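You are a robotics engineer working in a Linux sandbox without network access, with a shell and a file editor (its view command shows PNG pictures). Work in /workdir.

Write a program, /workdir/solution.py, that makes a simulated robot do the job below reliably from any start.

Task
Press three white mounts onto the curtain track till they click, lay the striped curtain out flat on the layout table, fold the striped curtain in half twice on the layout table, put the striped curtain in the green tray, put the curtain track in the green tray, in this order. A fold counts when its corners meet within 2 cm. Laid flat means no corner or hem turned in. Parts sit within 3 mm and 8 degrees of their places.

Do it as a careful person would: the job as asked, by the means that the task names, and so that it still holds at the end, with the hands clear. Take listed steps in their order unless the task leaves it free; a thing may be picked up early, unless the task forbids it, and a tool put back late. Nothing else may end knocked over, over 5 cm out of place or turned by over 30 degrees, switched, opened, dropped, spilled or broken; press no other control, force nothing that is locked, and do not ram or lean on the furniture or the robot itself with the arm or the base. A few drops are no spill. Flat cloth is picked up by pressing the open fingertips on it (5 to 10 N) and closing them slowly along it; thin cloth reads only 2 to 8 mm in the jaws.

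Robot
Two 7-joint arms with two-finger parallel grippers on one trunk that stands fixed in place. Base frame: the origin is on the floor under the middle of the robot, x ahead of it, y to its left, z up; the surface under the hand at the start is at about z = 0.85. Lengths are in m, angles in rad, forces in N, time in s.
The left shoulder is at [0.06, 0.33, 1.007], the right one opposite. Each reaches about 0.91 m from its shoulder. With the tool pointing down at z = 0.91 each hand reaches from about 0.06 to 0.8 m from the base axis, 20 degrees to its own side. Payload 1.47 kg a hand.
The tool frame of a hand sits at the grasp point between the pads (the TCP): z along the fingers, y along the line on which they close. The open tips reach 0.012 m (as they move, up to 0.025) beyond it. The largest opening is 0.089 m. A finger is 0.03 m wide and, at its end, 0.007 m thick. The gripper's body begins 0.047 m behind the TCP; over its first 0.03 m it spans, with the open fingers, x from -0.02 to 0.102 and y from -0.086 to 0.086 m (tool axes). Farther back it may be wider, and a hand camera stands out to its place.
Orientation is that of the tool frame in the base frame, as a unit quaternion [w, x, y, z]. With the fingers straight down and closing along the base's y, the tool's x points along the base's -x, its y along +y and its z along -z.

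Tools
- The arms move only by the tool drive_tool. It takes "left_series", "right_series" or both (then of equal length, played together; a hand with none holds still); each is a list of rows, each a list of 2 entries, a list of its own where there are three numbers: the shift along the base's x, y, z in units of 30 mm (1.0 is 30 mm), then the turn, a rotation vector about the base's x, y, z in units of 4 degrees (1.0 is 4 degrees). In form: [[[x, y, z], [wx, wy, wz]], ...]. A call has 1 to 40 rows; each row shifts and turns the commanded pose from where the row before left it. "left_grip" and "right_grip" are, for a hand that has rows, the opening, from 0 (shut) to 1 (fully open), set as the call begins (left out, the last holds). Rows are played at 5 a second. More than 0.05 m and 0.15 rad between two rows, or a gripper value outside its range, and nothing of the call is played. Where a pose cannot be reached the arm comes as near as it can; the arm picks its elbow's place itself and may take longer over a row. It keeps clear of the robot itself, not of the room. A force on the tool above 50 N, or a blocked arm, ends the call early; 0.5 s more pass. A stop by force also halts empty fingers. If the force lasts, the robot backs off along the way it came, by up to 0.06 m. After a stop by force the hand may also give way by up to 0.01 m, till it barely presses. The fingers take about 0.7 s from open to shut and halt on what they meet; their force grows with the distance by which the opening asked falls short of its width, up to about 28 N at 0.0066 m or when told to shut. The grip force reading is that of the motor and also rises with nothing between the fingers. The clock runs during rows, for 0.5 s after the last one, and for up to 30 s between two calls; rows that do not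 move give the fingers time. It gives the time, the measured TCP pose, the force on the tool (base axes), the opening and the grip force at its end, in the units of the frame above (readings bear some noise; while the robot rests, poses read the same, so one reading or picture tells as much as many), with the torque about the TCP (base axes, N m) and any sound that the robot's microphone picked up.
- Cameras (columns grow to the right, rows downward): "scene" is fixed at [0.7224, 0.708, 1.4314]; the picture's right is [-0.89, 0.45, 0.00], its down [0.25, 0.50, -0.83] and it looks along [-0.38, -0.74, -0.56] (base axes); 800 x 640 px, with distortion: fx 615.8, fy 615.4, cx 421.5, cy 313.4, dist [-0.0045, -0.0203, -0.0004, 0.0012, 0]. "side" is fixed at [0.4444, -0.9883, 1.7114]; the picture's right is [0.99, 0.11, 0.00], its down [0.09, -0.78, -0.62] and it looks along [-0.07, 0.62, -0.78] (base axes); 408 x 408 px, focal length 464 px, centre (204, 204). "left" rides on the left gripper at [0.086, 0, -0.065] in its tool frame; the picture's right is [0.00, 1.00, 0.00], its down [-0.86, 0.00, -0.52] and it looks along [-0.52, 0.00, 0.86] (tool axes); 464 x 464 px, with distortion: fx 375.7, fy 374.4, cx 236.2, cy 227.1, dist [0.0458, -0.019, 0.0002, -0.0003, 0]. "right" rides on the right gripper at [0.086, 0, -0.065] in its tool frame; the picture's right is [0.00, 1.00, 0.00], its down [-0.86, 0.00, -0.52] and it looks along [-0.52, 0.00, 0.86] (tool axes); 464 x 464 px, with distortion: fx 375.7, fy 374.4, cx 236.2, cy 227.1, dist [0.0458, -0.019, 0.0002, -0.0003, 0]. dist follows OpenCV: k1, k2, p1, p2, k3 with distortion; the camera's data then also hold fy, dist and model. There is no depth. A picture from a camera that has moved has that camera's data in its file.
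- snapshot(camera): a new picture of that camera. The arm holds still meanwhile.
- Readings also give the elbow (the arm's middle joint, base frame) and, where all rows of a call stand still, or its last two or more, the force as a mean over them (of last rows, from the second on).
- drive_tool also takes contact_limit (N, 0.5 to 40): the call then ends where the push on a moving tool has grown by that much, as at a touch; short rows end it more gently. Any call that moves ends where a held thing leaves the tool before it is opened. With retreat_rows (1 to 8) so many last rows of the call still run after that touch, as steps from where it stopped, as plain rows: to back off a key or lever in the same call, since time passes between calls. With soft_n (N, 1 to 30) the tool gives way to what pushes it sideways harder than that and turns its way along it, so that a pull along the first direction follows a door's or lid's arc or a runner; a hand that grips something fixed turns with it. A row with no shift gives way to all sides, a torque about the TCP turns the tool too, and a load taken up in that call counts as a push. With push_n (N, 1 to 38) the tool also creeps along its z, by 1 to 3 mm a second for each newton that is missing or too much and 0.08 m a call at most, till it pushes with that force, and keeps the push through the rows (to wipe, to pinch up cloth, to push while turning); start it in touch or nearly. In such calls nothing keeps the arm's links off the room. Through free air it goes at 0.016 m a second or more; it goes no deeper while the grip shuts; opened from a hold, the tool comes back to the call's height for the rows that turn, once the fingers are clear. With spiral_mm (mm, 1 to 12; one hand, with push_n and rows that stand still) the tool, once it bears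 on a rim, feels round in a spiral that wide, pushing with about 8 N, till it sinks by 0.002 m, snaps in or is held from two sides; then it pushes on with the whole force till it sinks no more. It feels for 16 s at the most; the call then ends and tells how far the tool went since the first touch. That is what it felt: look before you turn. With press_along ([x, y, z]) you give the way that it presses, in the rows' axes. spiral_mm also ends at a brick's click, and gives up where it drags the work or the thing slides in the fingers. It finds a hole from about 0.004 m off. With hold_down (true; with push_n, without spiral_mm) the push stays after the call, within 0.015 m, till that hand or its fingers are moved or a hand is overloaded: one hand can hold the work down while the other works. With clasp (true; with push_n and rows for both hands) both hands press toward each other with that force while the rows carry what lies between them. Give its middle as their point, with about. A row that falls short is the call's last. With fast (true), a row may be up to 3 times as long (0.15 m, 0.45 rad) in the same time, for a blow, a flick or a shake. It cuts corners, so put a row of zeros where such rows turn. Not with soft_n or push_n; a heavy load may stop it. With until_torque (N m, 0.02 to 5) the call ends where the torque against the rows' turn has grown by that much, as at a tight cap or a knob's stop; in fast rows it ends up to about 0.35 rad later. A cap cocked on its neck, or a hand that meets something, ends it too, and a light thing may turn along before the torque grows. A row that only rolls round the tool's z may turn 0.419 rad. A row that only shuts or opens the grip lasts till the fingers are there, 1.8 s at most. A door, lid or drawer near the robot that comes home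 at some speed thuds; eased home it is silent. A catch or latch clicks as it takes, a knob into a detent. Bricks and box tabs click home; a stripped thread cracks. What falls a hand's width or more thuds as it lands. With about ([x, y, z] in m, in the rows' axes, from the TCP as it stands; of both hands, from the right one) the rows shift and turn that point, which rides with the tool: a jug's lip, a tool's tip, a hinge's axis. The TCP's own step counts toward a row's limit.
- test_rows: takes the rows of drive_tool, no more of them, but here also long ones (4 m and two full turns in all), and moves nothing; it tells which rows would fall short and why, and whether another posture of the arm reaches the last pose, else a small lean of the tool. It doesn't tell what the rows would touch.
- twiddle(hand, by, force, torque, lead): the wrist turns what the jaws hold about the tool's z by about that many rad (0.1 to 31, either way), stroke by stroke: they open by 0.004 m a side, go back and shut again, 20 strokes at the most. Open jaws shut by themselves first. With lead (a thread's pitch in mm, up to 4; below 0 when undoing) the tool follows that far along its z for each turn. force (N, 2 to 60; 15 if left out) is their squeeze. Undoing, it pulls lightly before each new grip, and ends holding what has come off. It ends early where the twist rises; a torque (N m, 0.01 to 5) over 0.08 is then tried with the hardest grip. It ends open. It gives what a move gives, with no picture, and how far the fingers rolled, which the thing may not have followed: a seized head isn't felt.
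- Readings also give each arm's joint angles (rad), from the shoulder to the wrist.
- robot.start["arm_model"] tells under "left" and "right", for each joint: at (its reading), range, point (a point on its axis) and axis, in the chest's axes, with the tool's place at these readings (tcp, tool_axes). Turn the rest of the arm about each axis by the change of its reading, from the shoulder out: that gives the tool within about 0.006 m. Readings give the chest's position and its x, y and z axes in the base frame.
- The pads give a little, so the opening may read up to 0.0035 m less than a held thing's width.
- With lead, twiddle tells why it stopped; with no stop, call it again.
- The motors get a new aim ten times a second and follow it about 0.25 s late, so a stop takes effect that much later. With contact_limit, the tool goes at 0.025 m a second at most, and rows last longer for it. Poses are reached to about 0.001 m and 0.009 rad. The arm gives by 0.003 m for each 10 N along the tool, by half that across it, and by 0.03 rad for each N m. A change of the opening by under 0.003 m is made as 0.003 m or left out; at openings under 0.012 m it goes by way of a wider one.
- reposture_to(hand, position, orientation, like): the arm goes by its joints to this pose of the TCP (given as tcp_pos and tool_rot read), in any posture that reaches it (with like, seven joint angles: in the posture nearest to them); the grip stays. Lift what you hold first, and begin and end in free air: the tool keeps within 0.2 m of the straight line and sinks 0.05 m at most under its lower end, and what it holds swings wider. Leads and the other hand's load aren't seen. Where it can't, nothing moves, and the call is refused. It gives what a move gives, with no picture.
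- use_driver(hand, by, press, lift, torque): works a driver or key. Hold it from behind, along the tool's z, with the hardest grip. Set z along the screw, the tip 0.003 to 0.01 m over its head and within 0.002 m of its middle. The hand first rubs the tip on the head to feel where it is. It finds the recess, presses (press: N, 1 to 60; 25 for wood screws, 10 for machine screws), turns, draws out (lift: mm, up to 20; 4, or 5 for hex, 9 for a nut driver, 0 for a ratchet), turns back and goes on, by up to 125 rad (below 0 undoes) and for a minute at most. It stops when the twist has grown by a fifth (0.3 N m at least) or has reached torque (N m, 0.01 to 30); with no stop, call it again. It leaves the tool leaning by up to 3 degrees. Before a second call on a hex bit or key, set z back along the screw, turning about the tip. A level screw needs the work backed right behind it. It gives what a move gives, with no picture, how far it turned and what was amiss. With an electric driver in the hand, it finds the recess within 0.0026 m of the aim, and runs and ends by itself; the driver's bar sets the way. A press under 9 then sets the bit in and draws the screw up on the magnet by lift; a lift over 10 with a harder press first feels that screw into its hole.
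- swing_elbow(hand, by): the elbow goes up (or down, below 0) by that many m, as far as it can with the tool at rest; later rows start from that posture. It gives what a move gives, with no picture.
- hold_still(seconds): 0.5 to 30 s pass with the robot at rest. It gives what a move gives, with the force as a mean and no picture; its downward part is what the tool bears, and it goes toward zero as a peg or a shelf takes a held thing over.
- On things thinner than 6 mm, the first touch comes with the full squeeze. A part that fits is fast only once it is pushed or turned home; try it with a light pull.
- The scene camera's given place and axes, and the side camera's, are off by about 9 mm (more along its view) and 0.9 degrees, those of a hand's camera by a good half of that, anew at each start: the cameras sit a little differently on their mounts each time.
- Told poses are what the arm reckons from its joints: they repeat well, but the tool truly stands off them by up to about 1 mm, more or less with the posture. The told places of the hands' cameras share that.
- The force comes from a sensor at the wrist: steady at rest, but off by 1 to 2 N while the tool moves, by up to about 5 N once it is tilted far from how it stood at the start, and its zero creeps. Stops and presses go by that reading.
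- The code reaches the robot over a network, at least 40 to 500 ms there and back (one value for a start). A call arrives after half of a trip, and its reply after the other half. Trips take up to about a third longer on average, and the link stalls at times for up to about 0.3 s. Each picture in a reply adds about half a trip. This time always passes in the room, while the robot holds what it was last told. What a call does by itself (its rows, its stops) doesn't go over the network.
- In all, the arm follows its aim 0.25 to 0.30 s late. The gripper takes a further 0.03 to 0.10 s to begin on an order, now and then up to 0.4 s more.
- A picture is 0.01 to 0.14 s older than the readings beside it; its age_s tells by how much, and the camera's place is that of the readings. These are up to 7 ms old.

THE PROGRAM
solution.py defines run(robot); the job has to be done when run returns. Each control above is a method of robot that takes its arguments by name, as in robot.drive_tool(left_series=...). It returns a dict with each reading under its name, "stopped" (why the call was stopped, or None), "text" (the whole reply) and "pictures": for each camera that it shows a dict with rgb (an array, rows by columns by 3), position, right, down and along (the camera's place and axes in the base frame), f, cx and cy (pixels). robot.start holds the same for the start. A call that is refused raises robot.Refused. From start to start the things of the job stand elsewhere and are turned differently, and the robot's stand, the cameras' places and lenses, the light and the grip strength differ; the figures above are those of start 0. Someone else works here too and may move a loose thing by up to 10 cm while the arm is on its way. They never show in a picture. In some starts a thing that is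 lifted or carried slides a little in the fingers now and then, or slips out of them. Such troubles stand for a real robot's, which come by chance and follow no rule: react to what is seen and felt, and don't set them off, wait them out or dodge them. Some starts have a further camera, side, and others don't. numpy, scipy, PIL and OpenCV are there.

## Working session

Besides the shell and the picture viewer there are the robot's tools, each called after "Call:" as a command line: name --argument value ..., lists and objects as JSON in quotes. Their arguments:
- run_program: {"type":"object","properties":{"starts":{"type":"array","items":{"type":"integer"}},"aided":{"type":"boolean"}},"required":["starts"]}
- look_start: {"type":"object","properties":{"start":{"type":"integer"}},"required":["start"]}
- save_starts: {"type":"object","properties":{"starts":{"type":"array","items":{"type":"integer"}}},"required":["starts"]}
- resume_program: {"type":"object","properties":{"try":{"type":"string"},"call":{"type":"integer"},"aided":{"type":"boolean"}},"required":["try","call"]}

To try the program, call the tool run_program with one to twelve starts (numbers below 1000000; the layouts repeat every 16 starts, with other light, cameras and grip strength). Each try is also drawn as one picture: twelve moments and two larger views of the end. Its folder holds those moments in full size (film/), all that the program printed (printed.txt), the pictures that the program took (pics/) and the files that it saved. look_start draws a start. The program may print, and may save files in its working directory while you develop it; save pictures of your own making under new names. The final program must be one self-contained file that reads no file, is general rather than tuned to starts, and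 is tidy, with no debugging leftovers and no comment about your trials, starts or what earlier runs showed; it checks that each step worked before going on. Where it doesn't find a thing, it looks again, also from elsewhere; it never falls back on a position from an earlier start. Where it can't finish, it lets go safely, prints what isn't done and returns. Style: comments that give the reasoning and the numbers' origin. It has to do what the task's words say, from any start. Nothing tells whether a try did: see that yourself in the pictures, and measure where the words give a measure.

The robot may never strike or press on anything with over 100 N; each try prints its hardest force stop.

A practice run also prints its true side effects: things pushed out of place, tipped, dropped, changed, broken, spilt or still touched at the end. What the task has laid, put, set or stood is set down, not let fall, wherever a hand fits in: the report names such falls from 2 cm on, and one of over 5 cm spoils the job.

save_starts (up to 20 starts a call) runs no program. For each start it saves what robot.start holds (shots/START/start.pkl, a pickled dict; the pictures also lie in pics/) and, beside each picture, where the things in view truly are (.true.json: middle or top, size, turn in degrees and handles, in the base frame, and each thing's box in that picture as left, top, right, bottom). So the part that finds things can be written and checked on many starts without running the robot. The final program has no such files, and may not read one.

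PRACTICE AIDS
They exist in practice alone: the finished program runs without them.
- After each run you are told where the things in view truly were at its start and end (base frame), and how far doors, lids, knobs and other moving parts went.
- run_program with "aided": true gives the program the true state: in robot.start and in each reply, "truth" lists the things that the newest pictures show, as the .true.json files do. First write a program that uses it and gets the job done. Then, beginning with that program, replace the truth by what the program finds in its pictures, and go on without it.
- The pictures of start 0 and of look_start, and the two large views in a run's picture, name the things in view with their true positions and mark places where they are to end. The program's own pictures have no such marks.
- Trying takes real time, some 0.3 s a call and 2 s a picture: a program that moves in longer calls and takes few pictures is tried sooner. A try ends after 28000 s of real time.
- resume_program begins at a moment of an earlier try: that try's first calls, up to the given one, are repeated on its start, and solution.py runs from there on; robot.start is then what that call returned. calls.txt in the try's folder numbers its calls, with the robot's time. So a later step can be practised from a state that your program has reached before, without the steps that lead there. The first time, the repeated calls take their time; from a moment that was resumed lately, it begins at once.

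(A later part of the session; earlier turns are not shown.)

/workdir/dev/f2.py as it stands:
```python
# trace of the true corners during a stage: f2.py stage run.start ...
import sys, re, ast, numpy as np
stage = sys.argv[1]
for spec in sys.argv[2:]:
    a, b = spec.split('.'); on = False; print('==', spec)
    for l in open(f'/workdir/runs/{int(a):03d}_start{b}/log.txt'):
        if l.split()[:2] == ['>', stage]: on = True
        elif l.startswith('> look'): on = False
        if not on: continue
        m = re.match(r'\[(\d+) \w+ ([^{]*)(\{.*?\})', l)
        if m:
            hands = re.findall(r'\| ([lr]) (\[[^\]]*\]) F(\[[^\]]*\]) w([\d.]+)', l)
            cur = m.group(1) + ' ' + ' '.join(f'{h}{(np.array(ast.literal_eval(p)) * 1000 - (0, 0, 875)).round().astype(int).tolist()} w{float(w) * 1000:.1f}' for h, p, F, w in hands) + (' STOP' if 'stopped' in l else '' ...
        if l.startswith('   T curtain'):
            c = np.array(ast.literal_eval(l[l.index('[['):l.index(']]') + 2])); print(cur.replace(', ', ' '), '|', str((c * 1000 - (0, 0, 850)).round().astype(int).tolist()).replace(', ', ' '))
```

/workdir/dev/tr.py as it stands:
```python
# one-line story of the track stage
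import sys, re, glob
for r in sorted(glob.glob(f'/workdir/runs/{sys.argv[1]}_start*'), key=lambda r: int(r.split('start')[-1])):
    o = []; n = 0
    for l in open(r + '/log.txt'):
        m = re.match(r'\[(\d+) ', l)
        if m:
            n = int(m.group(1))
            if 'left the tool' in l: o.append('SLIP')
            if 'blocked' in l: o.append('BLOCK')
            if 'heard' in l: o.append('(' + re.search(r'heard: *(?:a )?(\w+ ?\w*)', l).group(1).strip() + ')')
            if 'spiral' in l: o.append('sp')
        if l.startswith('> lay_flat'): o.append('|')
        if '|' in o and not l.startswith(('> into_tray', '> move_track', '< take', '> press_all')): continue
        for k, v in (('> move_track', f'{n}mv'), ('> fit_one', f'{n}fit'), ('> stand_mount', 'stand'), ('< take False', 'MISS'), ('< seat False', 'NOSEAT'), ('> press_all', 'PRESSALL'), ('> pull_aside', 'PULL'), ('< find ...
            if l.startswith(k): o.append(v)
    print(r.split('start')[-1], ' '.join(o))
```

Call:
run_program --starts '[3,7,13,14,16,17,18,20,22,24,25,26]' --aided true

```text
start 3: the program ran to its end; ended at 212 s after 156 calls; force stops 0; side effects: none; picture: runs/060_start3/film.png
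truly, at the start (base frame, m): curtain track middle [0.748, -0.176, 0.86], turned -77.0 degrees; track mount middle [0.738, 0.171, 0.861], turned -24.0 degrees; track mount middle [0.525, -0.139, 0.861], turned 91.0 degrees; track mount middle [0.64, -0.133, 0.861], turned 108.0 degrees; striped curtain middle [0.504, 0.218, 0.866], its own corners [[0.503, 0.311, 0.851], [0.395, 0.213, 0.851], [0.615, 0.116, 0.851], [0.593, 0.3, 0.851]], 25% lying open; layout table top [0.54, -0.15, 0.85], turned -90.0 degrees; green tray top [0.485, -0.53, 0.854], turned -90.0 degrees
truly, at the end (base frame, m): curtain track middle [0.74, -0.408, 0.86], turned -78.0 degrees; track mount middle [0.717, -0.296, 0.873], turned 2.0 degrees; track mount middle [0.764, -0.521, 0.873], turned 89.0 degrees; track mount middle [0.74, -0.408, 0.873], turned -75.0 degrees; striped curtain middle [0.484, -0.038, 0.859], its own corners [[0.464, 0.138, 0.851], [0.403, 0.049, 0.851], [0.506, -0.258, 0.851], [0.683, -0.014, 0.851]], 48% lying open; layout table top [0.54, -0.15, 0.85], turned -90.0 degrees; green tray top [0.485, -0.53, 0.854], turned -90.0 degrees; kit tray middle [0.485, -0.53, 0.867], turned -90.0 degrees
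(0.056, -1) parked at 184; Not done not flat

start 7: the program ran to its end; ended at 381 s after 251 calls; force stops 0; side effects: none; picture: runs/060_start7/film.png
truly, at the start (base frame, m): curtain track middle [0.58, 0.003, 0.86], turned -150.0 degrees; track mount middle [0.679, 0.287, 0.861], turned -23.0 degrees; track mount middle [0.641, 0.124, 0.861], turned 121.0 degrees; track mount middle [0.691, 0.358, 0.861], turned 53.0 degrees; striped curtain middle [0.47, 0.305, 0.865], its own corners [[0.448, 0.416, 0.851], [0.362, 0.309, 0.858], [0.579, 0.245, 0.851], [0.556, 0.399, 0.851]], 29% lying open; layout table top [0.54, -0.1, 0.85], turned -90.0 degrees; green tray top [0.485, -0.48, 0.854], turned -90.0 degrees; van curtain middle [0.48, 0.649, 0.851], its own corners [[0.317, 0.859, 0.851], [0.317, 0.455, 0.851], [0.635, 0.447, 0.851], [0.634, 0.849, 0.851]], 100% lying open
truly, at the end (base frame, m): curtain track middle [0.74, -0.41, 0.86], turned 90.0 degrees; track mount middle [0.74, -0.41, 0.873], turned 157.0 degrees; track mount middle [0.74, -0.295, 0.873], turned -94.0 degrees; track mount middle [0.739, -0.525, 0.873], turned -126.0 degrees; striped curtain middle [0.495, -0.517, 0.859], its own corners [[0.517, -0.54, 0.856], [0.368, -0.47, 0.856], [0.375, -0.423, 0.855], [0.483, -0.374, 0.856]], 33% lying open; layout table top [0.54, -0.1, 0.85], turned -90.0 degrees; green tray top [0.485, -0.486, 0.854], turned -90.0 degrees; van curtain middle [0.48, 0.649, 0.851], its own corners [[0.317, 0.859, 0.851], [0.317, 0.455, 0.851], [0.635, 0.447, 0.851], [0.634, 0.849, 0.851]], 100% lying open; kit tray middle [0.485, -0.486, 0.867], turned -90.0 degrees
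(0.064, 1) parked at 196; flaw 0.007; F1 [10, 2]; F2 [49, 119]; t350; tray [47, 118]; True t380

start 13: the program ran to its end; ended at 369 s after 226 calls; force stops 0; side effects: none; picture: runs/060_start13/film.png
truly, at the start (base frame, m): curtain track middle [0.63, -0.111, 0.86], turned 27.0 degrees; track mount middle [0.654, 0.393, 0.861], turned -122.0 degrees; track mount middle [0.686, 0.185, 0.861], turned 41.0 degrees; track mount middle [0.76, 0.304, 0.861], turned -19.0 degrees; striped curtain middle [0.378, 0.294, 0.868], its own corners [[0.379, 0.395, 0.851], [0.265, 0.29, 0.851], [0.478, 0.177, 0.851], [0.447, 0.368, 0.851]], 25% lying open; layout table top [0.49, -0.1, 0.85], turned -90.0 degrees; green tray top [0.435, -0.48, 0.854], turned -90.0 degrees; van curtain middle [0.43, 0.649, 0.851], its own corners [[0.267, 0.859, 0.851], [0.267, 0.455, 0.851], [0.585, 0.447, 0.851], [0.584, 0.849, 0.851]], 100% lying open
truly, at the end (base frame, m): curtain track middle [0.701, -0.409, 0.86], turned 90.0 degrees; track mount middle [0.702, -0.524, 0.873], turned -123.0 degrees; track mount middle [0.701, -0.409, 0.873], turned 56.0 degrees; track mount middle [0.701, -0.294, 0.873], turned -19.0 degrees; striped curtain middle [0.437, -0.523, 0.857], its own corners [[0.522, -0.426, 0.856], [0.549, -0.447, 0.855], [0.539, -0.461, 0.867], [0.538, -0.46, 0.856]], 27% lying open; layout table top [0.49, -0.1, 0.85], turned -90.0 degrees; green tray top [0.435, -0.489, 0.854], turned -90.0 degrees; van curtain middle [0.43, 0.649, 0.851], its own corners [[0.267, 0.859, 0.851], [0.267, 0.455, 0.851], [0.585, 0.447, 0.851], [0.584, 0.849, 0.851]], 100% lying open; kit tray middle [0.435, -0.489, 0.867], turned -90.0 degrees
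(0.056, -1) parked at 179; flaw 0.011; F1 [13, 5]; F2 [34, 35, 19, 30, 12, 13]; t331; tray [34, 40, 20, 37, 17, 11]; True t368

start 14: the program ran to its end; ended at 406 s after 233 calls; force stops 0; side effects: none; picture: runs/060_start14/film.png
truly, at the start (base frame, m): curtain track middle [0.514, 0.087, 0.86], turned 142.0 degrees; track mount middle [0.774, 0.117, 0.861], turned -28.0 degrees; track mount middle [0.689, 0.384, 0.861], turned 57.0 degrees; track mount middle [0.637, -0.196, 0.861], turned -41.0 degrees; striped curtain middle [0.47, 0.355, 0.865], its own corners [[0.448, 0.466, 0.851], [0.362, 0.359, 0.858], [0.579, 0.295, 0.851], [0.556, 0.449, 0.851]], 29% lying open; layout table top [0.54, -0.05, 0.85], turned -90.0 degrees; green tray top [0.485, -0.43, 0.854], turned -90.0 degrees
truly, at the end (base frame, m): curtain track middle [0.741, -0.411, 0.86], turned 90.0 degrees; track mount middle [0.741, -0.296, 0.873], turned -12.0 degrees; track mount middle [0.741, -0.411, 0.873], turned 57.0 degrees; track mount middle [0.74, -0.526, 0.873], turned -56.0 degrees; striped curtain middle [0.485, -0.468, 0.858], its own corners [[0.387, -0.4, 0.856], [0.387, -0.418, 0.861], [0.384, -0.374, 0.855], [0.395, -0.37, 0.862]], 27% lying open; layout table top [0.54, -0.05, 0.85], turned -90.0 degrees; green tray top [0.485, -0.437, 0.854], turned -90.0 degrees; van curtain middle [0.48, 0.699, 0.851], its own corners [[0.317, 0.909, 0.851], [0.317, 0.505, 0.851], [0.635, 0.497, 0.851], [0.634, 0.899, 0.851]], 100% lying open; kit tray middle [0.485, -0.437, 0.867], turned -90.0 degrees
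(0.056, 1) parked at 199; flaw 0.009; F1 [12, 16]; F2 [8, 14, 22, 20, 26, 16]; t371; tray [18, 26, 44, 31, 48, 13]; True t406

start 16: the program ran to its end; ended at 314 s after 217 calls; force stops 0; side effects: none; picture: runs/060_start16/film.png
truly, at the start (base frame, m): curtain track middle [0.461, -0.178, 0.86], turned -17.0 degrees; track mount middle [0.642, 0.292, 0.861], turned -148.0 degrees; track mount middle [0.693, -0.101, 0.861], turned -2.0 degrees; track mount middle [0.687, 0.17, 0.861], turned -55.0 degrees; striped curtain middle [0.343, 0.159, 0.866], its own corners [[0.33, 0.263, 0.851], [0.237, 0.146, 0.857], [0.45, 0.076, 0.851], [0.456, 0.247, 0.851]], 25% lying open; layout table top [0.44, -0.2, 0.85], turned -90.0 degrees; green tray top [0.385, -0.58, 0.854], turned -90.0 degrees; van curtain middle [0.38, 0.549, 0.851], its own corners [[0.217, 0.759, 0.851], [0.217, 0.355, 0.851], [0.535, 0.347, 0.851], [0.534, 0.749, 0.851]], 100% lying open; kit tray middle [0.385, -0.58, 0.867], turned -90.0 degrees; van curtain middle [0.76, 0.549, 0.851], its own corners [[0.597, 0.759, 0.851], [0.598, 0.355, 0.852], [0.915, 0.346, 0.851], [0.914, 0.75, 0.851]], 100% lying open
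truly, at the end (base frame, m): curtain track middle [0.631, -0.41, 0.86], turned 101.0 degrees; track mount middle [0.654, -0.523, 0.873], turned -137.0 degrees; track mount middle [0.608, -0.297, 0.873], turned -5.0 degrees; track mount middle [0.631, -0.41, 0.873], turned 52.0 degrees; striped curtain middle [0.452, -0.001, 0.851], its own corners [[0.658, 0.16, 0.851], [0.25, 0.16, 0.853], [0.248, -0.166, 0.851], [0.649, -0.164, 0.851]], 98% lying open; layout table top [0.44, -0.2, 0.85], turned -90.0 degrees; green tray top [0.385, -0.58, 0.854], turned -90.0 degrees; kit tray middle [0.385, -0.58, 0.867], turned -90.0 degrees
(0.064, -1) parked at 181; flaw 0.047; flaw 0.047; flaw 0.046; Not done not flat

start 17: the program ran to its end; ended at 389 s after 231 calls; force stops 0; side effects: none; picture: runs/060_start17/film.png
truly, at the start (base frame, m): curtain track middle [0.598, 0.0, 0.86], turned -118.0 degrees; track mount middle [0.696, 0.197, 0.861], turned -83.0 degrees; track mount middle [0.638, 0.317, 0.861], turned 95.0 degrees; track mount middle [0.628, 0.263, 0.861], turned -121.0 degrees; striped curtain middle [0.42, 0.329, 0.865], its own corners [[0.405, 0.436, 0.851], [0.309, 0.327, 0.851], [0.538, 0.25, 0.851], [0.475, 0.412, 0.854]], 27% lying open; layout table top [0.49, -0.05, 0.85], turned -90.0 degrees; green tray top [0.435, -0.43, 0.854], turned -90.0 degrees; kit tray middle [0.435, -0.43, 0.867], turned -90.0 degrees
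truly, at the end (base frame, m): curtain track middle [0.701, -0.409, 0.86], turned -90.0 degrees; track mount middle [0.7, -0.294, 0.873], turned -68.0 degrees; track mount middle [0.701, -0.524, 0.873], turned 95.0 degrees; track mount middle [0.701, -0.409, 0.873], turned -122.0 degrees; striped curtain middle [0.448, -0.462, 0.861], its own corners [[0.53, -0.474, 0.857], [0.31, -0.438, 0.857], [0.305, -0.384, 0.855], [0.409, -0.324, 0.859]], 34% lying open; layout table top [0.49, -0.05, 0.85], turned -90.0 degrees; green tray top [0.435, -0.439, 0.854], turned -90.0 degrees; van curtain middle [0.43, 0.699, 0.851], its own corners [[0.267, 0.909, 0.851], [0.267, 0.505, 0.851], [0.585, 0.497, 0.851], [0.584, 0.899, 0.851]], 100% lying open; kit tray middle [0.435, -0.439, 0.867], turned -90.0 degrees
(0.056, 1) parked at 197; flaw 0.009; F1 [15, 26]; F2 [46, 113]; t357; tray [54]; False t388

start 18: the program ran to its end; ended at 340 s after 221 calls; force stops 0; side effects: none; picture: runs/060_start18/film.png
truly, at the start (base frame, m): curtain track middle [0.623, -0.159, 0.86], turned 87.0 degrees; track mount middle [0.613, 0.039, 0.861], turned 8.0 degrees; track mount middle [0.697, -0.12, 0.861], turned -12.0 degrees; track mount middle [0.51, 0.138, 0.861], turned -68.0 degrees; striped curtain middle [0.315, 0.329, 0.869], its own corners [[0.294, 0.44, 0.851], [0.204, 0.316, 0.852], [0.415, 0.228, 0.851], [0.408, 0.413, 0.851]], 24% lying open; layout table top [0.44, -0.05, 0.85], turned -90.0 degrees; green tray top [0.385, -0.43, 0.854], turned -90.0 degrees; kit tray middle [0.385, -0.43, 0.867], turned -90.0 degrees
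truly, at the end (base frame, m): curtain track middle [0.651, -0.411, 0.86], turned 90.0 degrees; track mount middle [0.651, -0.411, 0.873], turned 38.0 degrees; track mount middle [0.65, -0.296, 0.873], turned -27.0 degrees; track mount middle [0.651, -0.526, 0.873], turned -38.0 degrees; striped curtain middle [0.318, 0.07, 0.856], its own corners [[0.225, 0.156, 0.851], [0.323, 0.103, 0.851], [0.261, 0.168, 0.852], [0.251, 0.166, 0.852]], 26% lying open; layout table top [0.44, -0.05, 0.85], turned -90.0 degrees; green tray top [0.385, -0.43, 0.854], turned -90.0 degrees; kit tray middle [0.385, -0.43, 0.867], turned -90.0 degrees; lining carpet piece middle [0.452, -0.732, 0.851], its own corners [[0.33, -0.607, 0.854], [0.325, -0.845, 0.851], [0.566, -0.852, 0.852], [0.571, -0.613, 0.851]], 100% lying open
(0.056, -1) parked at 191; flaw 0.010; F1 [9, 12]; F2 [111, 37, 89, 27, 95, 10]; t339;

start 20: the program ran to its end; ended at 364 s after 247 calls; force stops 0; side effects: none; picture: runs/060_start20/film.png
truly, at the start (base frame, m): curtain track middle [0.606, -0.048, 0.86], turned 77.0 degrees; track mount middle [0.706, 0.279, 0.861], turned 180.0 degrees; track mount middle [0.688, 0.232, 0.861], turned -23.0 degrees; track mount middle [0.594, 0.386, 0.861], turned -6.0 degrees; striped curtain middle [0.42, 0.305, 0.865], its own corners [[0.398, 0.416, 0.851], [0.312, 0.309, 0.858], [0.529, 0.245, 0.851], [0.506, 0.399, 0.851]], 29% lying open; layout table top [0.49, -0.1, 0.85], turned -90.0 degrees; green tray top [0.435, -0.48, 0.854], turned -90.0 degrees
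truly, at the end (base frame, m): curtain track middle [0.701, -0.41, 0.86], turned 90.0 degrees; track mount middle [0.701, -0.295, 0.873], turned -180.0 degrees; track mount middle [0.701, -0.41, 0.873], turned -52.0 degrees; track mount middle [0.701, -0.525, 0.873], turned -6.0 degrees; striped curtain middle [0.455, -0.519, 0.859], its own corners [[0.468, -0.533, 0.856], [0.341, -0.463, 0.858], [0.351, -0.4, 0.858], [0.452, -0.385, 0.858]], 34% lying open; layout table top [0.49, -0.1, 0.85], turned -90.0 degrees; green tray top [0.435, -0.487, 0.854], turned -90.0 degrees; van curtain middle [0.43, 0.649, 0.851], its own corners [[0.267, 0.859, 0.851], [0.267, 0.455, 0.851], [0.585, 0.447, 0.851], [0.584, 0.849, 0.851]], 100% lying open; kit tray middle [0.435, -0.487, 0.867], turned -90.0 degrees
(0.064, 1) parked at 148; flaw 0.017; flaw 0.007; F1 [14, 35]; F2 [70, 102]; t334; tray [63, 102]; True t364

start 22: the program ran to its end; ended at 397 s after 263 calls; force stops 0; side effects: none; picture: runs/060_start22/film.png
truly, at the start (base frame, m): curtain track middle [0.559, 0.172, 0.86], turned -176.0 degrees; track mount middle [0.532, 0.379, 0.861], turned -33.0 degrees; track mount middle [0.684, -0.001, 0.861], turned -33.0 degrees; track mount middle [0.606, -0.179, 0.861], turned 148.0 degrees; striped curtain middle [0.37, 0.355, 0.865], its own corners [[0.348, 0.466, 0.851], [0.262, 0.359, 0.858], [0.479, 0.295, 0.851], [0.456, 0.449, 0.851]], 29% lying open; layout table top [0.44, -0.05, 0.85], turned -90.0 degrees; green tray top [0.385, -0.43, 0.854], turned -90.0 degrees
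truly, at the end (base frame, m): curtain track middle [0.64, -0.41, 0.86], turned -90.0 degrees; track mount middle [0.64, -0.525, 0.873], turned -34.0 degrees; track mount middle [0.64, -0.295, 0.873], turned 108.0 degrees; track mount middle [0.64, -0.41, 0.873], turned -47.0 degrees; striped curtain middle [0.372, -0.466, 0.859], its own corners [[0.445, -0.342, 0.855], [0.479, -0.371, 0.855], [0.436, -0.417, 0.871], [0.456, -0.411, 0.856]], 30% lying open; layout table top [0.44, -0.05, 0.85], turned -90.0 degrees; green tray top [0.385, -0.436, 0.854], turned -90.0 degrees; van curtain middle [0.38, 0.699, 0.851], its own corners [[0.217, 0.909, 0.851], [0.217, 0.505, 0.851], [0.535, 0.497, 0.851], [0.534, 0.899, 0.851]], 100% lying open; kit tray middle [0.385, -0.436, 0.867], turned -90.0 degrees
(0.056, -1) parked at 226; flaw 0.011; F1 [15, 22]; F2 [51, 68, 45, 71, 34, 21]; t363; tray [44, 77, 64, 69, 46, 25]; True t397

start 24: the program ran to its end; ended at 344 s after 217 calls; force stops 1, the hardest at 54 N; side effects: none; picture: runs/060_start24/film.png
truly, at the start (base frame, m): curtain track middle [0.549, 0.208, 0.86], turned -5.0 degrees; track mount middle [0.752, 0.315, 0.861], turned 127.0 degrees; track mount middle [0.633, 0.29, 0.861], turned -108.0 degrees; track mount middle [0.592, 0.111, 0.861], turned -16.0 degrees; striped curtain middle [0.42, 0.405, 0.865], its own corners [[0.398, 0.516, 0.851], [0.312, 0.409, 0.858], [0.529, 0.345, 0.851], [0.506, 0.499, 0.851]], 29% lying open; layout table top [0.49, 0.0, 0.85], turned -90.0 degrees; green tray top [0.435, -0.38, 0.854], turned -90.0 degrees
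truly, at the end (base frame, m): curtain track middle [0.701, -0.41, 0.86], turned -90.0 degrees; track mount middle [0.701, -0.41, 0.873], turned 126.0 degrees; track mount middle [0.701, -0.525, 0.873], turned -108.0 degrees; track mount middle [0.701, -0.295, 0.873], turned -2.0 degrees; striped curtain middle [0.346, 0.073, 0.856], its own corners [[0.366, 0.123, 0.853], [0.308, -0.054, 0.851], [0.259, -0.069, 0.851], [0.198, 0.116, 0.853]], 35% lying open; layout table top [0.49, 0.0, 0.85], turned -90.0 degrees; green tray top [0.435, -0.38, 0.854], turned -90.0 degrees; kit tray middle [0.435, -0.38, 0.867], turned -90.0 degrees; lining carpet piece middle [0.502, -0.682, 0.851], its own corners [[0.38, -0.557, 0.854], [0.375, -0.795, 0.851], [0.616, -0.802, 0.852], [0.621, -0.563, 0.851]], 100% lying open
(0.056, 1) parked at 182; flaw 0.008; F1 [15, 17]; F2 [51]; t344;

start 25: the program ran to its end; ended at 265 s after 153 calls; force stops 0; side effects: none; picture: runs/060_start25/film.png
truly, at the start (base frame, m): curtain track middle [0.569, 0.241, 0.86], turned 2.0 degrees; track mount middle [0.608, 0.463, 0.861], turned 69.0 degrees; track mount middle [0.654, 0.336, 0.861], turned -9.0 degrees; track mount middle [0.622, -0.045, 0.861], turned -124.0 degrees; striped curtain middle [0.33, 0.374, 0.871], its own corners [[0.318, 0.487, 0.851], [0.221, 0.371, 0.851], [0.447, 0.327, 0.851], [0.392, 0.444, 0.851]], 23% lying open; layout table top [0.44, 0.0, 0.85], turned -90.0 degrees; green tray top [0.385, -0.38, 0.854], turned -90.0 degrees
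truly, at the end (base frame, m): curtain track middle [0.641, -0.412, 0.86], turned -90.0 degrees; track mount middle [0.641, -0.297, 0.873], turned 54.0 degrees; track mount middle [0.641, -0.527, 0.873], turned -11.0 degrees; track mount middle [0.641, -0.412, 0.873], turned -155.0 degrees; striped curtain middle [0.379, 0.018, 0.861], its own corners [[0.302, 0.2, 0.851], [0.293, 0.098, 0.851], [0.444, -0.145, 0.853], [0.477, 0.108, 0.87]], 37% lying open; layout table top [0.44, 0.0, 0.85], turned -90.0 degrees; green tray top [0.385, -0.38, 0.854], turned -90.0 degrees; kit tray middle [0.385, -0.38, 0.867], turned -90.0 degrees; lining carpet piece middle [0.452, -0.682, 0.851], its own corners [[0.33, -0.557, 0.854], [0.325, -0.795, 0.851], [0.566, -0.802, 0.852], [0.571, -0.563, 0.851]], 100% lying open
(0.064, -1) parked at 231; Not done not flat

start 26: the program ran to its end; ended at 437 s after 238 calls; force stops 0; side effects: none; picture: runs/060_start26/film.png
truly, at the start (base frame, m): curtain track middle [0.658, -0.145, 0.86], turned -166.0 degrees; track mount middle [0.698, 0.057, 0.861], turned -150.0 degrees; track mount middle [0.616, 0.248, 0.861], turned 143.0 degrees; track mount middle [0.574, -0.012, 0.861], turned -86.0 degrees; striped curtain middle [0.457, 0.256, 0.868], its own corners [[0.441, 0.374, 0.851], [0.349, 0.249, 0.851], [0.572, 0.192, 0.851], [0.522, 0.348, 0.851]], 26% lying open; layout table top [0.54, -0.1, 0.85], turned -90.0 degrees; green tray top [0.485, -0.48, 0.854], turned -90.0 degrees
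truly, at the end (base frame, m): curtain track middle [0.74, -0.411, 0.86], turned -90.0 degrees; track mount middle [0.74, -0.296, 0.873], turned -120.0 degrees; track mount middle [0.74, -0.526, 0.873], turned 162.0 degrees; track mount middle [0.74, -0.411, 0.873], turned 64.0 degrees; striped curtain middle [0.484, -0.505, 0.858], its own corners [[0.386, -0.426, 0.858], [0.392, -0.448, 0.864], [0.383, -0.421, 0.857], [0.386, -0.415, 0.859]], 27% lying open; layout table top [0.54, -0.1, 0.85], turned -90.0 degrees; green tray top [0.485, -0.486, 0.854], turned -90.0 degrees; van curtain middle [0.48, 0.649, 0.851], its own corners [[0.317, 0.859, 0.851], [0.317, 0.455, 0.851], [0.635, 0.447, 0.851], [0.634, 0.849, 0.851]], 100% lying open; kit tray middle [0.485, -0.486, 0.867], turned -90.0 degrees
(0.056, 1) parked at 219; flaw 0.009; F1 [12, 33]; F2 [13, 6, 19, 11, 24, 8]; t399; tray [23, 5, 29, 11, 33, 7]; True t435
```

```bash
cd /workdir/dev; python3 folds.py 060; cat cv.py; cat hov.py; python3 tr.py 060
```

```text
7 207 F1 L1..L4 = [0, 1, 2, 3] (0,0,z7) (-9,-3,z7) (-337,9,z1) (-335,9,z1)
7 233 F2 L1..L4 = [0, 1, 2, 3] (0,0,z2) (-141,70,z2) (-134,119,z1) (-25,166,z1)
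13 181 F1 L1..L4 = [0, 1, 2, 3] (0,0,z1) (-8,-10,z2) (-331,6,z6) (-332,7,z1)
13 206 F2 L1..L4 = [0, 1, 2, 3] (0,0,z1) (26,-21,z1) (15,-28,z15) (15,-26,z2)
14 190 F1 L1..L4 = [0, 1, 2, 3] (0,0,z1) (-9,-6,z5) (-324,1,z13) (-335,2,z1)
14 215 F2 L1..L4 = [0, 1, 2, 3] (0,0,z3) (5,-6,z4) (-9,10,z1) (3,19,z4)
17 188 F1 L1..L4 = [1, 0, 2, 3] (0,0,z2) (14,6,z3) (-302,15,z19) (-319,7,z1)
17 213 F2 L1..L4 = [1, 0, 2, 3] (0,0,z4) (199,-102,z2) (7,45,z1) (118,71,z4)
18 196 F1 L1..L4 = [1, 0, 2, 3] (0,0,z2) (7,4,z3) (-318,2,z10) (-326,5,z1)
18 221 F2 L1..L4 = [1, 0, 2, 3] (0,0,z1) (52,98,z1) (64,62,z2) (62,72,z2)
20 204 F1 L1..L4 = [1, 0, 2, 3] (0,0,z5) (10,10,z6) (-293,3,z18) (-323,10,z1)
20 229 F2 L1..L4 = [1, 0, 2, 3] (0,0,z2) (116,-46,z3) (2,69,z4) (100,98,z3)
22 218 F1 L1..L4 = [0, 1, 2, 3] (0,0,z1) (-14,-6,z4) (-317,-11,z6) (-337,0,z1)
22 243 F2 L1..L4 = [0, 1, 2, 3] (0,0,z1) (24,-44,z1) (-11,-65,z18) (2,-71,z2)
24 183 F1 L1..L4 = [0, 1, 2, 3] (0,0,z1) (-11,-8,z6) (-323,-3,z13) (-336,0,z1)
24 216 F2 L1..L4 = [0, 1, 2, 3] (0,0,z3) (-175,61,z1) (-189,110,z1) (-3,168,z3)
26 195 F1 L1..L4 = [0, 1, 2, 3] (0,0,z2) (-10,-7,z2) (-311,-11,z21) (-334,0,z1)
26 220 F2 L1..L4 = [0, 1, 2, 3] (0,0,z5) (6,-12,z4) (-3,4,z3) (0,10,z4)
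# cv.py size run:n,n ... : top views of the curtain with true corners
from off import *
ims = []; half = float(sys.argv[1]); W = int(os.environ.get('W', 280))
for spec in sys.argv[2:]:
    run, ns = spec.split(':'); a, b = run.split('.'); run = f'{int(a):03d}_start{b}'; ev = {e['n']: e for e in events(run)}
    for n in ns.split(','):
        e = ev[min(k for k in ev if k >= int(n))]; p = epic(e)
        pl = Plan([p], TABLE + 0.002, 0.003, p.position[:2], 0.4); c = pl.xy[largest(pl.closed(orange(pl), 0.03))]; c = (c.min(0) + c.max(0)) / 2
        pl = Plan([p], TABLE + 0.003, 2 * half / W, c, half); im = plan_rgb(pl, [p], TABLE + 0.003)
        if e['curtain'] is not None:
            for q, col in zip(e['curtain'], [(255, 0, 0), (0, 255, 0), (255, 0, 255), (255, 255, 0)]): cv2.circle(im, px(pl, q[:2]), 2, col, -1)
        ims.append(tag(flip(im), p.name))
mont(ims, '/workdir/view/m.png', 1400 // W)
# hover pictures of folds: hov.py run.start ...
from off import *
ims = []
for spec in sys.argv[1:]:
    a, b = spec.split('.'); run = f'{int(a):03d}_start{b}'
    for e in events(run):
        if any(x.startswith('< find_corner') for x in e['after']):
            p = epic(e); im = p.rgb[..., ::-1].copy()
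            for q, col in zip(e['curtain'], [(255, 0, 0), (0, 255, 0), (255, 0, 255), (255, 255, 0)]): cv2.circle(im, tuple(int(v) for v in p.pixel(q)), 3, col, -1)
            x = nums([x for x in e['after'] if x.startswith('< find_corner')][0])
            if len(x): cv2.circle(im, tuple(int(v) for v in p.pixel(at_height(x, TABLE))), 6, (0, 0, 0), 1)
            ims.append(tag(cv2.resize(im[60:400], (345, 253)), p.name))
mont(ims, '/workdir/view/m.png', 4)
3 16mv SLIP 29mv 48fit (snap) 71fit (snap) sp 96fit (snap) sp 119mv |
7 16mv 33fit NOSEAT stand 54fit (snap) 77fit (snap) 100fit (snap) 123mv |
13 16mv 34fit (snap) sp 54fit (snap) 77fit (snap) sp 100mv |
14 16fit (snap) 36fit (snap) sp 58fit stand 76fit sp (snap) 97mv |
16 19mv 36fit (snap) 56fit NOSEAT stand 76fit (snap) 96fit (snap) sp 119mv |
17 16mv 33fit sp (snap) 59fit (snap) 83fit (snap) sp 106mv |
18 16mv MISS 29mv 46fit (snap) 69fit (snap) 89fit sp (snap) 114mv |
20 16mv 33fit (snap) sp 53fit (snap) 73fit (snap) 96mv |
22 16mv 33fit sp (snap) 59fit (snap) sp 82fit stand 100fit SLIP NOSEAT 114fit (snap) sp 137mv |
24 16mv 33fit sp (snap) 54fit (snap) 74fit (snap) sp 100mv |
25 16mv 35fit 44fit sp (snap) 69fit (snap) 92fit sp (snap) 117mv |
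26 16mv 33fit 42fit (snap) sp 62fit (snap) sp 87fit (snap) 110mv |
```

```bash
cd /workdir/dev; python3 f2.py fold 60.20 60.26 60.7 | cut -c1-200
```

```text
== 60.20
180  | [[650 152 1] [249 142 4] [250 -187 1] [659 -169 4]]
181 l[275 117 70] w39.9 r[258 -176 70] w39.5 | [[650 152 1] [249 142 4] [250 -187 1] [659 -169 4]]
182 l[275 117 4] w39.9 r[258 -177 4] w39.5 | [[650 152 1] [249 142 4] [250 -187 1] [659 -169 4]]
183 l[275 116 0] w40.3 r[259 -176 0] w39.5 | [[650 152 1] [248 142 3] [251 -187 3] [659 -169 4]]
184 l[279 113 1] w28.1 r[262 -173 0] w30.0 | [[650 152 1] [257 135 3] [254 -184 2] [659 -169 4]]
185 l[281 111 2] w17.9 r[266 -169 1] w16.7 | [[650 152 1] [262 129 3] [263 -176 3] [659 -169 4]]
186 l[286 106 1] w8.4 r[268 -166 1] w8.0 | [[648 150 1] [270 121 3] [267 -170 1] [657 -170 4]]
187 l[289 103 1] w2.3 r[272 -162 1] w1.5 | [[647 150 1] [278 116 3] [272 -164 1] [657 -170 4]]
188 l[289 104 6] w2.3 r[271 -162 6] w1.5 | [[647 150 1] [278 116 1] [272 -164 6] [657 -170 4]]
189 l[162 130 396] w2.3 r[162 -130 415] w1.5 | [[177 177 50] [151 130 381] [162 -131 415] [186 -144 43]]
190 l[162 131 328] w2.3 r[162 -131 346] w1.5 | [[182 178 -18] [151 131 313] [162 -131 346] [187 -142 -26]]
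191 l[369 131 88] w2.3 r[369 -131 107] w1.5 | [[292 174 10] [358 131 74] [369 -131 107] [284 -146 1]]
192  | [[292 174 10] [358 131 74] [369 -131 107] [284 -146 1]]
193  | [[292 174 10] [358 131 74] [369 -131 107] [284 -146 1]]
194 l[329 137 14] w2.3 r[304 -124 14] w1.5 | [[292 174 10] [322 146 1] [304 -124 14] [282 -148 1]]
195 l[329 138 4] w2.3 r[304 -123 5] w1.5 | [[292 174 10] [318 150 3] [304 -124 6] [285 -152 1]]
196 l[329 137 2] w2.3 r[304 -123 2] w1.5 | [[292 174 10] [319 150 4] [304 -124 3] [285 -152 1]]
197 l[322 144 2] w19.4 r[297 -131 2] w20.1 | [[285 180 8] [306 163 4] [294 -116 11] [282 -154 1]]
198 l[316 152 1] w39.9 r[289 -138 2] w39.9 | [[281 184 5] [292 177 4] [295 -117 11] [283 -152 1]]
199 l[308 159 0] w60.0 r[282 -145 0] w60.0 | [[280 184 3] [292 173 5] [293 -118 15] [283 -152 1]]
200  | [[281 183 6] [292 173 5] [291 -121 18] [284 -151 1]]
205  | [[281 183 6] [292 173 5] [291 -121 18] [284 -151 1]]
206 l[470 157 70] w74.1 r[294 157 70] w74.1 | [[281 183 6] [292 173 5] [291 -121 18] [284 -151 1]]
207 l[470 156 4] w74.1 r[295 156 4] w74.1 | [[281 183 6] [292 173 5] [291 -121 18] [284 -151 1]]
208 l[470 157 -2] w74.1 r[295 156 -1] w74.1 | [[281 183 6] [292 173 5] [291 -121 18] [284 -151 1]]
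209 l[470 147 0] w48.3 r[296 147 -1] w55.9 | [[282 173 6] [292 171 5] [290 -120 19] [283 -151 1]]
210 l[471 138 1] w36.9 r[295 140 2] w30.4 | [[281 154 5] [293 154 5] [287 -118 19] [281 -149 1]]
211 l[470 129 1] w17.9 r[295 129 1] w18.2 | [[284 137 10] [294 137 2] [287 -117 19] [280 -148 1]]
212 l[470 121 1] w2.7 r[295 120 2] w9.9 | [[285 123 10] [294 123 3] [287 -117 19] [280 -148 1]]
213 l[469 121 5] w2.7 r[294 117 4] w9.5 | [[285 119 10] [292 120 5] [287 -119 19] [280 -149 1]]
214 l[162 126 305] w2.7 r[162 -46 306] w9.5 | [[140 107 177] [159 -48 306] [176 -45 18] [184 39 -13]]
215 l[162 126 234] w2.7 r[162 -46 234] w9.5 | [[137 109 107] [158 -49 234] [163 -44 -54] [171 52 -88]]
216 l[351 126 73] w2.7 r[351 -46 71] w9.5 | [[363 68 8] [348 -48 71] [244 -49 4] [216 49 4]]
217  | [[363 68 8] [348 -48 71] [244 -49 4] [216 49 4]]
218  | [[363 68 8] [348 -48 71] [244 -49 4] [216 49 4]]
219 l[331 125 14] w2.7 r[332 -48 14] w9.5 | [[360 66 4] [328 -51 14] [244 -49 4] [216 49 4]]
220 l[331 124 4] w2.7 r[331 -48 5] w9.5 | [[361 65 2] [328 -50 5] [244 -49 4] [216 49 4]]
221 l[331 124 2] w2.7 r[331 -47 5] w9.5 | [[361 65 2] [327 -50 4] [244 -49 4] [216 49 4]]
222 l[318 125 2] w25.8 r[318 -48 4] w25.5 | [[360 65 3] [316 -49 2] [244 -48 4] [216 50 3]]
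223 l[305 125 0] w52.1 r[306 -47 2] w51.7 | [[359 66 3] [316 -49 1] [244 -49 4] [215 49 3]]
224 l[292 124 0] w77.1 r[292 -48 0] w76.4 | [[359 66 3] [315 -51 1] [244 -49 4] [215 49 3]]
225  | [[359 66 3] [314 -51 2] [244 -49 4] [215 49 3]]
== 60.26
171  | [[704 150 16] [312 152 1] [298 -177 5] [712 -177 1]]
172 l[336 125 69] w40.3 r[305 -167 70] w39.9 | [[704 150 16] [312 152 1] [298 -177 5] [712 -177 1]]
173 l[337 125 4] w40.3 r[306 -167 4] w39.9 | [[704 150 16] [312 152 1] [298 -177 5] [712 -177 1]]
174 l[337 124 0] w40.3 r[306 -166 0] w39.9 | [[704 150 16] [312 152 1] [299 -176 6] [712 -177 1]]
175 l[341 122 1] w28.3 r[310 -163 1] w30.4 | [[704 150 16] [319 144 1] [301 -174 4] [712 -177 1]]
176 l[344 118 2] w18.9 r[313 -160 1] w17.5 | [[705 150 16] [325 137 1] [309 -166 4] [711 -177 1]]
177 l[348 114 2] w9.5 r[317 -156 1] w7.7 | [[705 149 15] [332 130 1] [315 -158 2] [709 -178 1]]
178 l[350 111 1] w2.4 r[320 -153 1] w1.8 | [[705 149 15] [337 125 1] [320 -153 2] [709 -178 1]]
179 l[350 111 6] w2.4 r[319 -154 5] w1.8 | [[705 149 15] [332 125 1] [319 -154 6] [709 -178 1]]
180 l[212 130 389] w2.4 r[212 -130 408] w1.8 | [[227 177 31] [196 127 373] [212 -129 409] [248 -151 31]]
181 l[212 130 319] w2.4 r[211 -130 337] w1.8 | [[224 178 -38] [196 127 303] [212 -131 338] [240 -150 -41]]
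182 l[417 131 87] w2.4 r[418 -130 105] w1.8 | [[318 171 2] [401 127 70] [418 -130 106] [321 -158 1]]
183  | [[318 171 2] [401 127 70] [418 -130 106] [321 -158 1]]
184  | [[318 171 2] [401 127 70] [418 -130 106] [321 -158 1]]
185 l[360 130 14] w2.4 r[344 -132 14] w1.8 | [[318 171 2] [344 140 1] [344 -132 15] [321 -159 1]]
186 l[361 129 5] w2.4 r[346 -131 5] w1.8 | [[318 171 2] [342 142 1] [346 -131 6] [322 -161 1]]
187 l[361 130 2] w2.1 r[346 -131 3] w1.8 | [[318 171 2] [342 143 1] [346 -131 5] [322 -161 1]]
188 l[353 137 2] w19.2 r[338 -139 3] w19.6 | [[314 174 2] [327 154 2] [333 -133 7] [325 -156 1]]
189 l[346 143 1] w39.9 r[331 -145 2] w40.3 | [[305 181 2] [315 168 2] [333 -132 8] [326 -155 1]]
190 l[338 151 -1] w59.8 r[325 -153 0] w59.5 | [[306 180 2] [314 170 2] [331 -131 13] [324 -154 1]]
191  | [[306 180 2] [314 170 2] [335 -130 21] [324 -154 1]]
196  | [[306 180 2] [314 170 2] [335 -130 21] [324 -154 1]]
197 l[499 164 70] w66.1 r[326 157 70] w65.5 | [[306 180 2] [314 170 2] [335 -130 21] [324 -154 1]]
198 l[500 165 4] w66.1 r[324 157 5] w65.5 | [[306 180 2] [314 170 2] [335 -130 21] [324 -154 1]]
199 l[500 165 -2] w66.1 r[324 157 -1] w65.5 | [[306 180 2] [314 170 2] [335 -130 21] [324 -154 1]]
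200 l[501 156 0] w49.3 r[325 148 0] w49.7 | [[306 172 1] [314 169 12] [334 -129 21] [323 -153 1]]
201 l[502 148 1] w31.8 r[326 141 2] w28.7 | [[308 154 1] [316 154 14] [333 -128 21] [323 -152 1]]
202 l[502 140 2] w12.9 r[326 133 2] w14.3 | [[308 150 0] [316 138 13] [331 -126 22] [320 -150 1]]
203 l[501 132 2] w10.1 r[326 124 2] w5.9 | [[307 141 1] [317 126 15] [331 -126 22] [320 -150 1]]
204 l[500 131 8] w3.5 r[326 123 5] w2.4 | [[309 136 1] [317 122 19] [331 -128 22] [320 -150 1]]
205 l[210 128 306] w3.2 r[212 -46 309] w2.4 | [[201 -63 299] [212 -56 323] [255 -44 25] [231 -43 12]]
206 l[212 126 239] w3.2 r[212 -46 240] w2.4 | [[200 -63 229] [212 -56 253] [219 -45 -48] [192 -38 -57]]
207 l[400 126 73] w3.2 r[401 -46 72] w2.4 | [[390 -64 62] [401 -56 86] [310 -46 4] [304 -41 4]]
208  | [[390 -64 62] [401 -56 86] [310 -46 4] [304 -41 4]]
209  | [[390 -64 62] [401 -56 86] [310 -46 4] [304 -41 4]]
210 l[370 144 14] w3.2 r[362 -29 14] w2.4 | [[350 -46 5] [361 -39 28] [310 -46 4] [303 -41 3]]
211 l[371 141 8] w3.5 r[362 -30 4] w2.4 | [[347 -46 3] [361 -39 17] [315 -47 5] [308 -43 4]]
212 l[371 142 8] w3.5 r[362 -29 3] w2.4 | [[347 -46 3] [361 -39 17] [315 -47 5] [308 -43 5]]
213 l[357 145 6] w24.5 r[351 -28 3] w24.5 | [[325 -44 2] [339 -37 3] [314 -48 0] [307 -43 2]]
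214 l[346 144 4] w48.3 r[336 -29 1] w49.7 | [[317 -44 5] [330 -37 4] [312 -48 2] [305 -44 2]]
215 l[334 146 2] w72.4 r[326 -28 0] w72.4 | [[317 -44 5] [329 -37 4] [313 -48 3] [306 -44 4]]
216  | [[317 -44 5] [329 -37 4] [313 -48 3] [306 -44 4]]
== 60.7
183  | [[707 154 2] [312 152 5] [301 -175 4] [714 -173 1]]
184 l[339 126 70] w40.0 r[308 -165 71] w39.6 | [[707 154 2] [312 152 5] [301 -175 4] [714 -173 1]]
185 l[338 127 4] w40.0 r[309 -165 4] w39.6 | [[707 154 2] [312 152 5] [301 -175 4] [714 -173 1]]
186 l[338 127 0] w40.4 r[309 -165 1] w39.6 | [[707 154 2] [312 152 4] [301 -174 6] [714 -173 1]]
187 l[342 123 1] w28.4 r[313 -162 1] w30.0 | [[707 154 2] [320 144 4] [304 -173 5] [714 -173 1]]
188 l[345 120 1] w16.4 r[316 -158 1] w20.0 | [[706 152 1] [327 136 4] [309 -158 13] [711 -174 2]]
189 l[349 116 1] w6.8 r[319 -155 1] w9.6 | [[705 152 1] [334 129 4] [317 -152 9] [711 -174 2]]
190 l[352 112 0] w2.0 r[323 -152 1] w1.6 | [[705 152 1] [340 124 4] [320 -150 11] [711 -174 2]]
191 l[352 113 6] w2.0 r[322 -152 6] w1.6 | [[705 152 1] [340 124 1] [319 -150 16] [711 -174 2]]
192 l[212 129 390] w2.0 r[212 -130 408] w1.6 | [[210 182 42] [200 126 378] [212 -126 418] [244 -140 29]]
193 l[212 131 320] w2.0 r[212 -131 338] w1.6 | [[203 183 -28] [199 128 309] [212 -127 348] [236 -139 -41]]
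194 l[417 130 86] w2.0 r[417 -130 106] w1.6 | [[331 189 10] [406 126 74] [417 -126 116] [309 -135 1]]
195  | [[331 189 10] [406 126 74] [417 -126 116] [309 -135 1]]
196  | [[331 189 10] [406 126 74] [417 -126 116] [309 -135 1]]
197 l[362 148 14] w2.0 r[331 -113 14] w1.6 | [[331 189 10] [352 154 2] [328 -110 24] [308 -136 1]]
198 l[362 147 4] w2.0 r[332 -112 4] w1.6 | [[332 189 10] [349 158 3] [329 -110 15] [308 -137 1]]
199 l[362 146 1] w2.0 r[332 -113 3] w1.6 | [[332 190 10] [350 158 4] [329 -110 14] [308 -137 1]]
200 l[355 154 2] w20.0 r[325 -120 3] w19.6 | [[329 192 10] [337 172 4] [314 -114 15] [303 -142 1]]
201 l[348 162 1] w40.0 r[318 -126 2] w39.6 | [[320 198 3] [324 186 4] [302 -138 12] [302 -138 1]]
202 l[341 169 0] w60.0 r[310 -134 0] w59.6 | [[321 198 3] [325 187 8] [301 -140 1] [302 -138 1]]
203  | [[322 197 7] [325 187 7] [301 -140 1] [302 -138 1]]
208  | [[322 197 7] [325 187 7] [301 -140 1] [302 -138 1]]
209 l[508 159 69] w74.0 r[333 168 70] w73.6 | [[322 197 7] [325 187 7] [301 -140 1] [302 -138 1]]
210 l[509 159 4] w74.0 r[332 168 5] w73.6 | [[322 197 7] [325 187 7] [301 -140 1] [302 -138 1]]
211 l[509 159 -2] w74.0 r[332 168 -1] w73.6 | [[322 197 7] [325 187 7] [302 -140 1] [302 -138 1]]
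212 l[508 150 -2] w56.0 r[332 159 0] w54.4 | [[321 185 5] [325 183 15] [302 -139 1] [302 -137 1]]
213 l[509 139 0] w36.4 r[332 151 2] w33.6 | [[319 162 3] [323 167 15] [302 -139 1] [302 -137 1]]
214 l[507 132 1] w17.2 r[331 141 2] w14.4 | [[319 147 5] [319 147 10] [301 -139 1] [302 -137 1]]
215 l[506 122 1] w2.8 r[330 133 3] w9.2 | [[317 137 5] [318 137 10] [302 -139 1] [302 -136 1]]
216 l[505 122 4] w2.8 r[330 130 6] w9.2 | [[317 134 9] [318 134 13] [302 -139 1] [302 -136 1]]
217 l[211 126 302] w2.8 r[211 -45 303] w8.8 | [[190 112 153] [208 -59 311] [238 -48 18] [249 56 -24]]
218 l[212 125 233] w2.8 r[213 -46 232] w8.8 | [[189 108 84] [210 -60 240] [227 -48 -52] [233 60 -96]]
219 l[400 127 71] w2.8 r[400 -46 71] w8.8 | [[424 79 5] [396 -60 79] [302 -52 1] [256 59 2]]
220  | [[424 79 5] [396 -61 79] [302 -52 1] [256 59 2]]
221  | [[424 79 5] [397 -61 79] [302 -52 1] [256 59 2]]
222 l[381 124 14] w2.8 r[381 -47 13] w8.8 | [[423 83 2] [378 -61 21] [302 -52 1] [256 59 2]]
223 l[381 124 4] w2.8 r[381 -48 6] w8.8 | [[423 82 2] [378 -62 13] [302 -52 1] [256 59 2]]
224 l[381 124 2] w2.8 r[382 -48 4] w8.8 | [[423 82 2] [378 -62 12] [302 -52 1] [256 59 2]]
225 l[369 125 2] w25.2 r[368 -48 3] w26.0 | [[422 82 2] [356 -60 5] [300 -50 1] [256 61 1]]
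226 l[355 125 0] w51.2 r[355 -48 2] w52.0 | [[423 82 3] [349 -57 2] [298 -48 2] [256 62 1]]
227 l[342 125 -1] w77.2 r[343 -48 -1] w76.8 | [[423 82 2] [348 -57 2] [299 -49 1] [256 62 1]]
228  | [[423 82 2] [348 -57 2] [299 -49 1] [256 62 1]]
```

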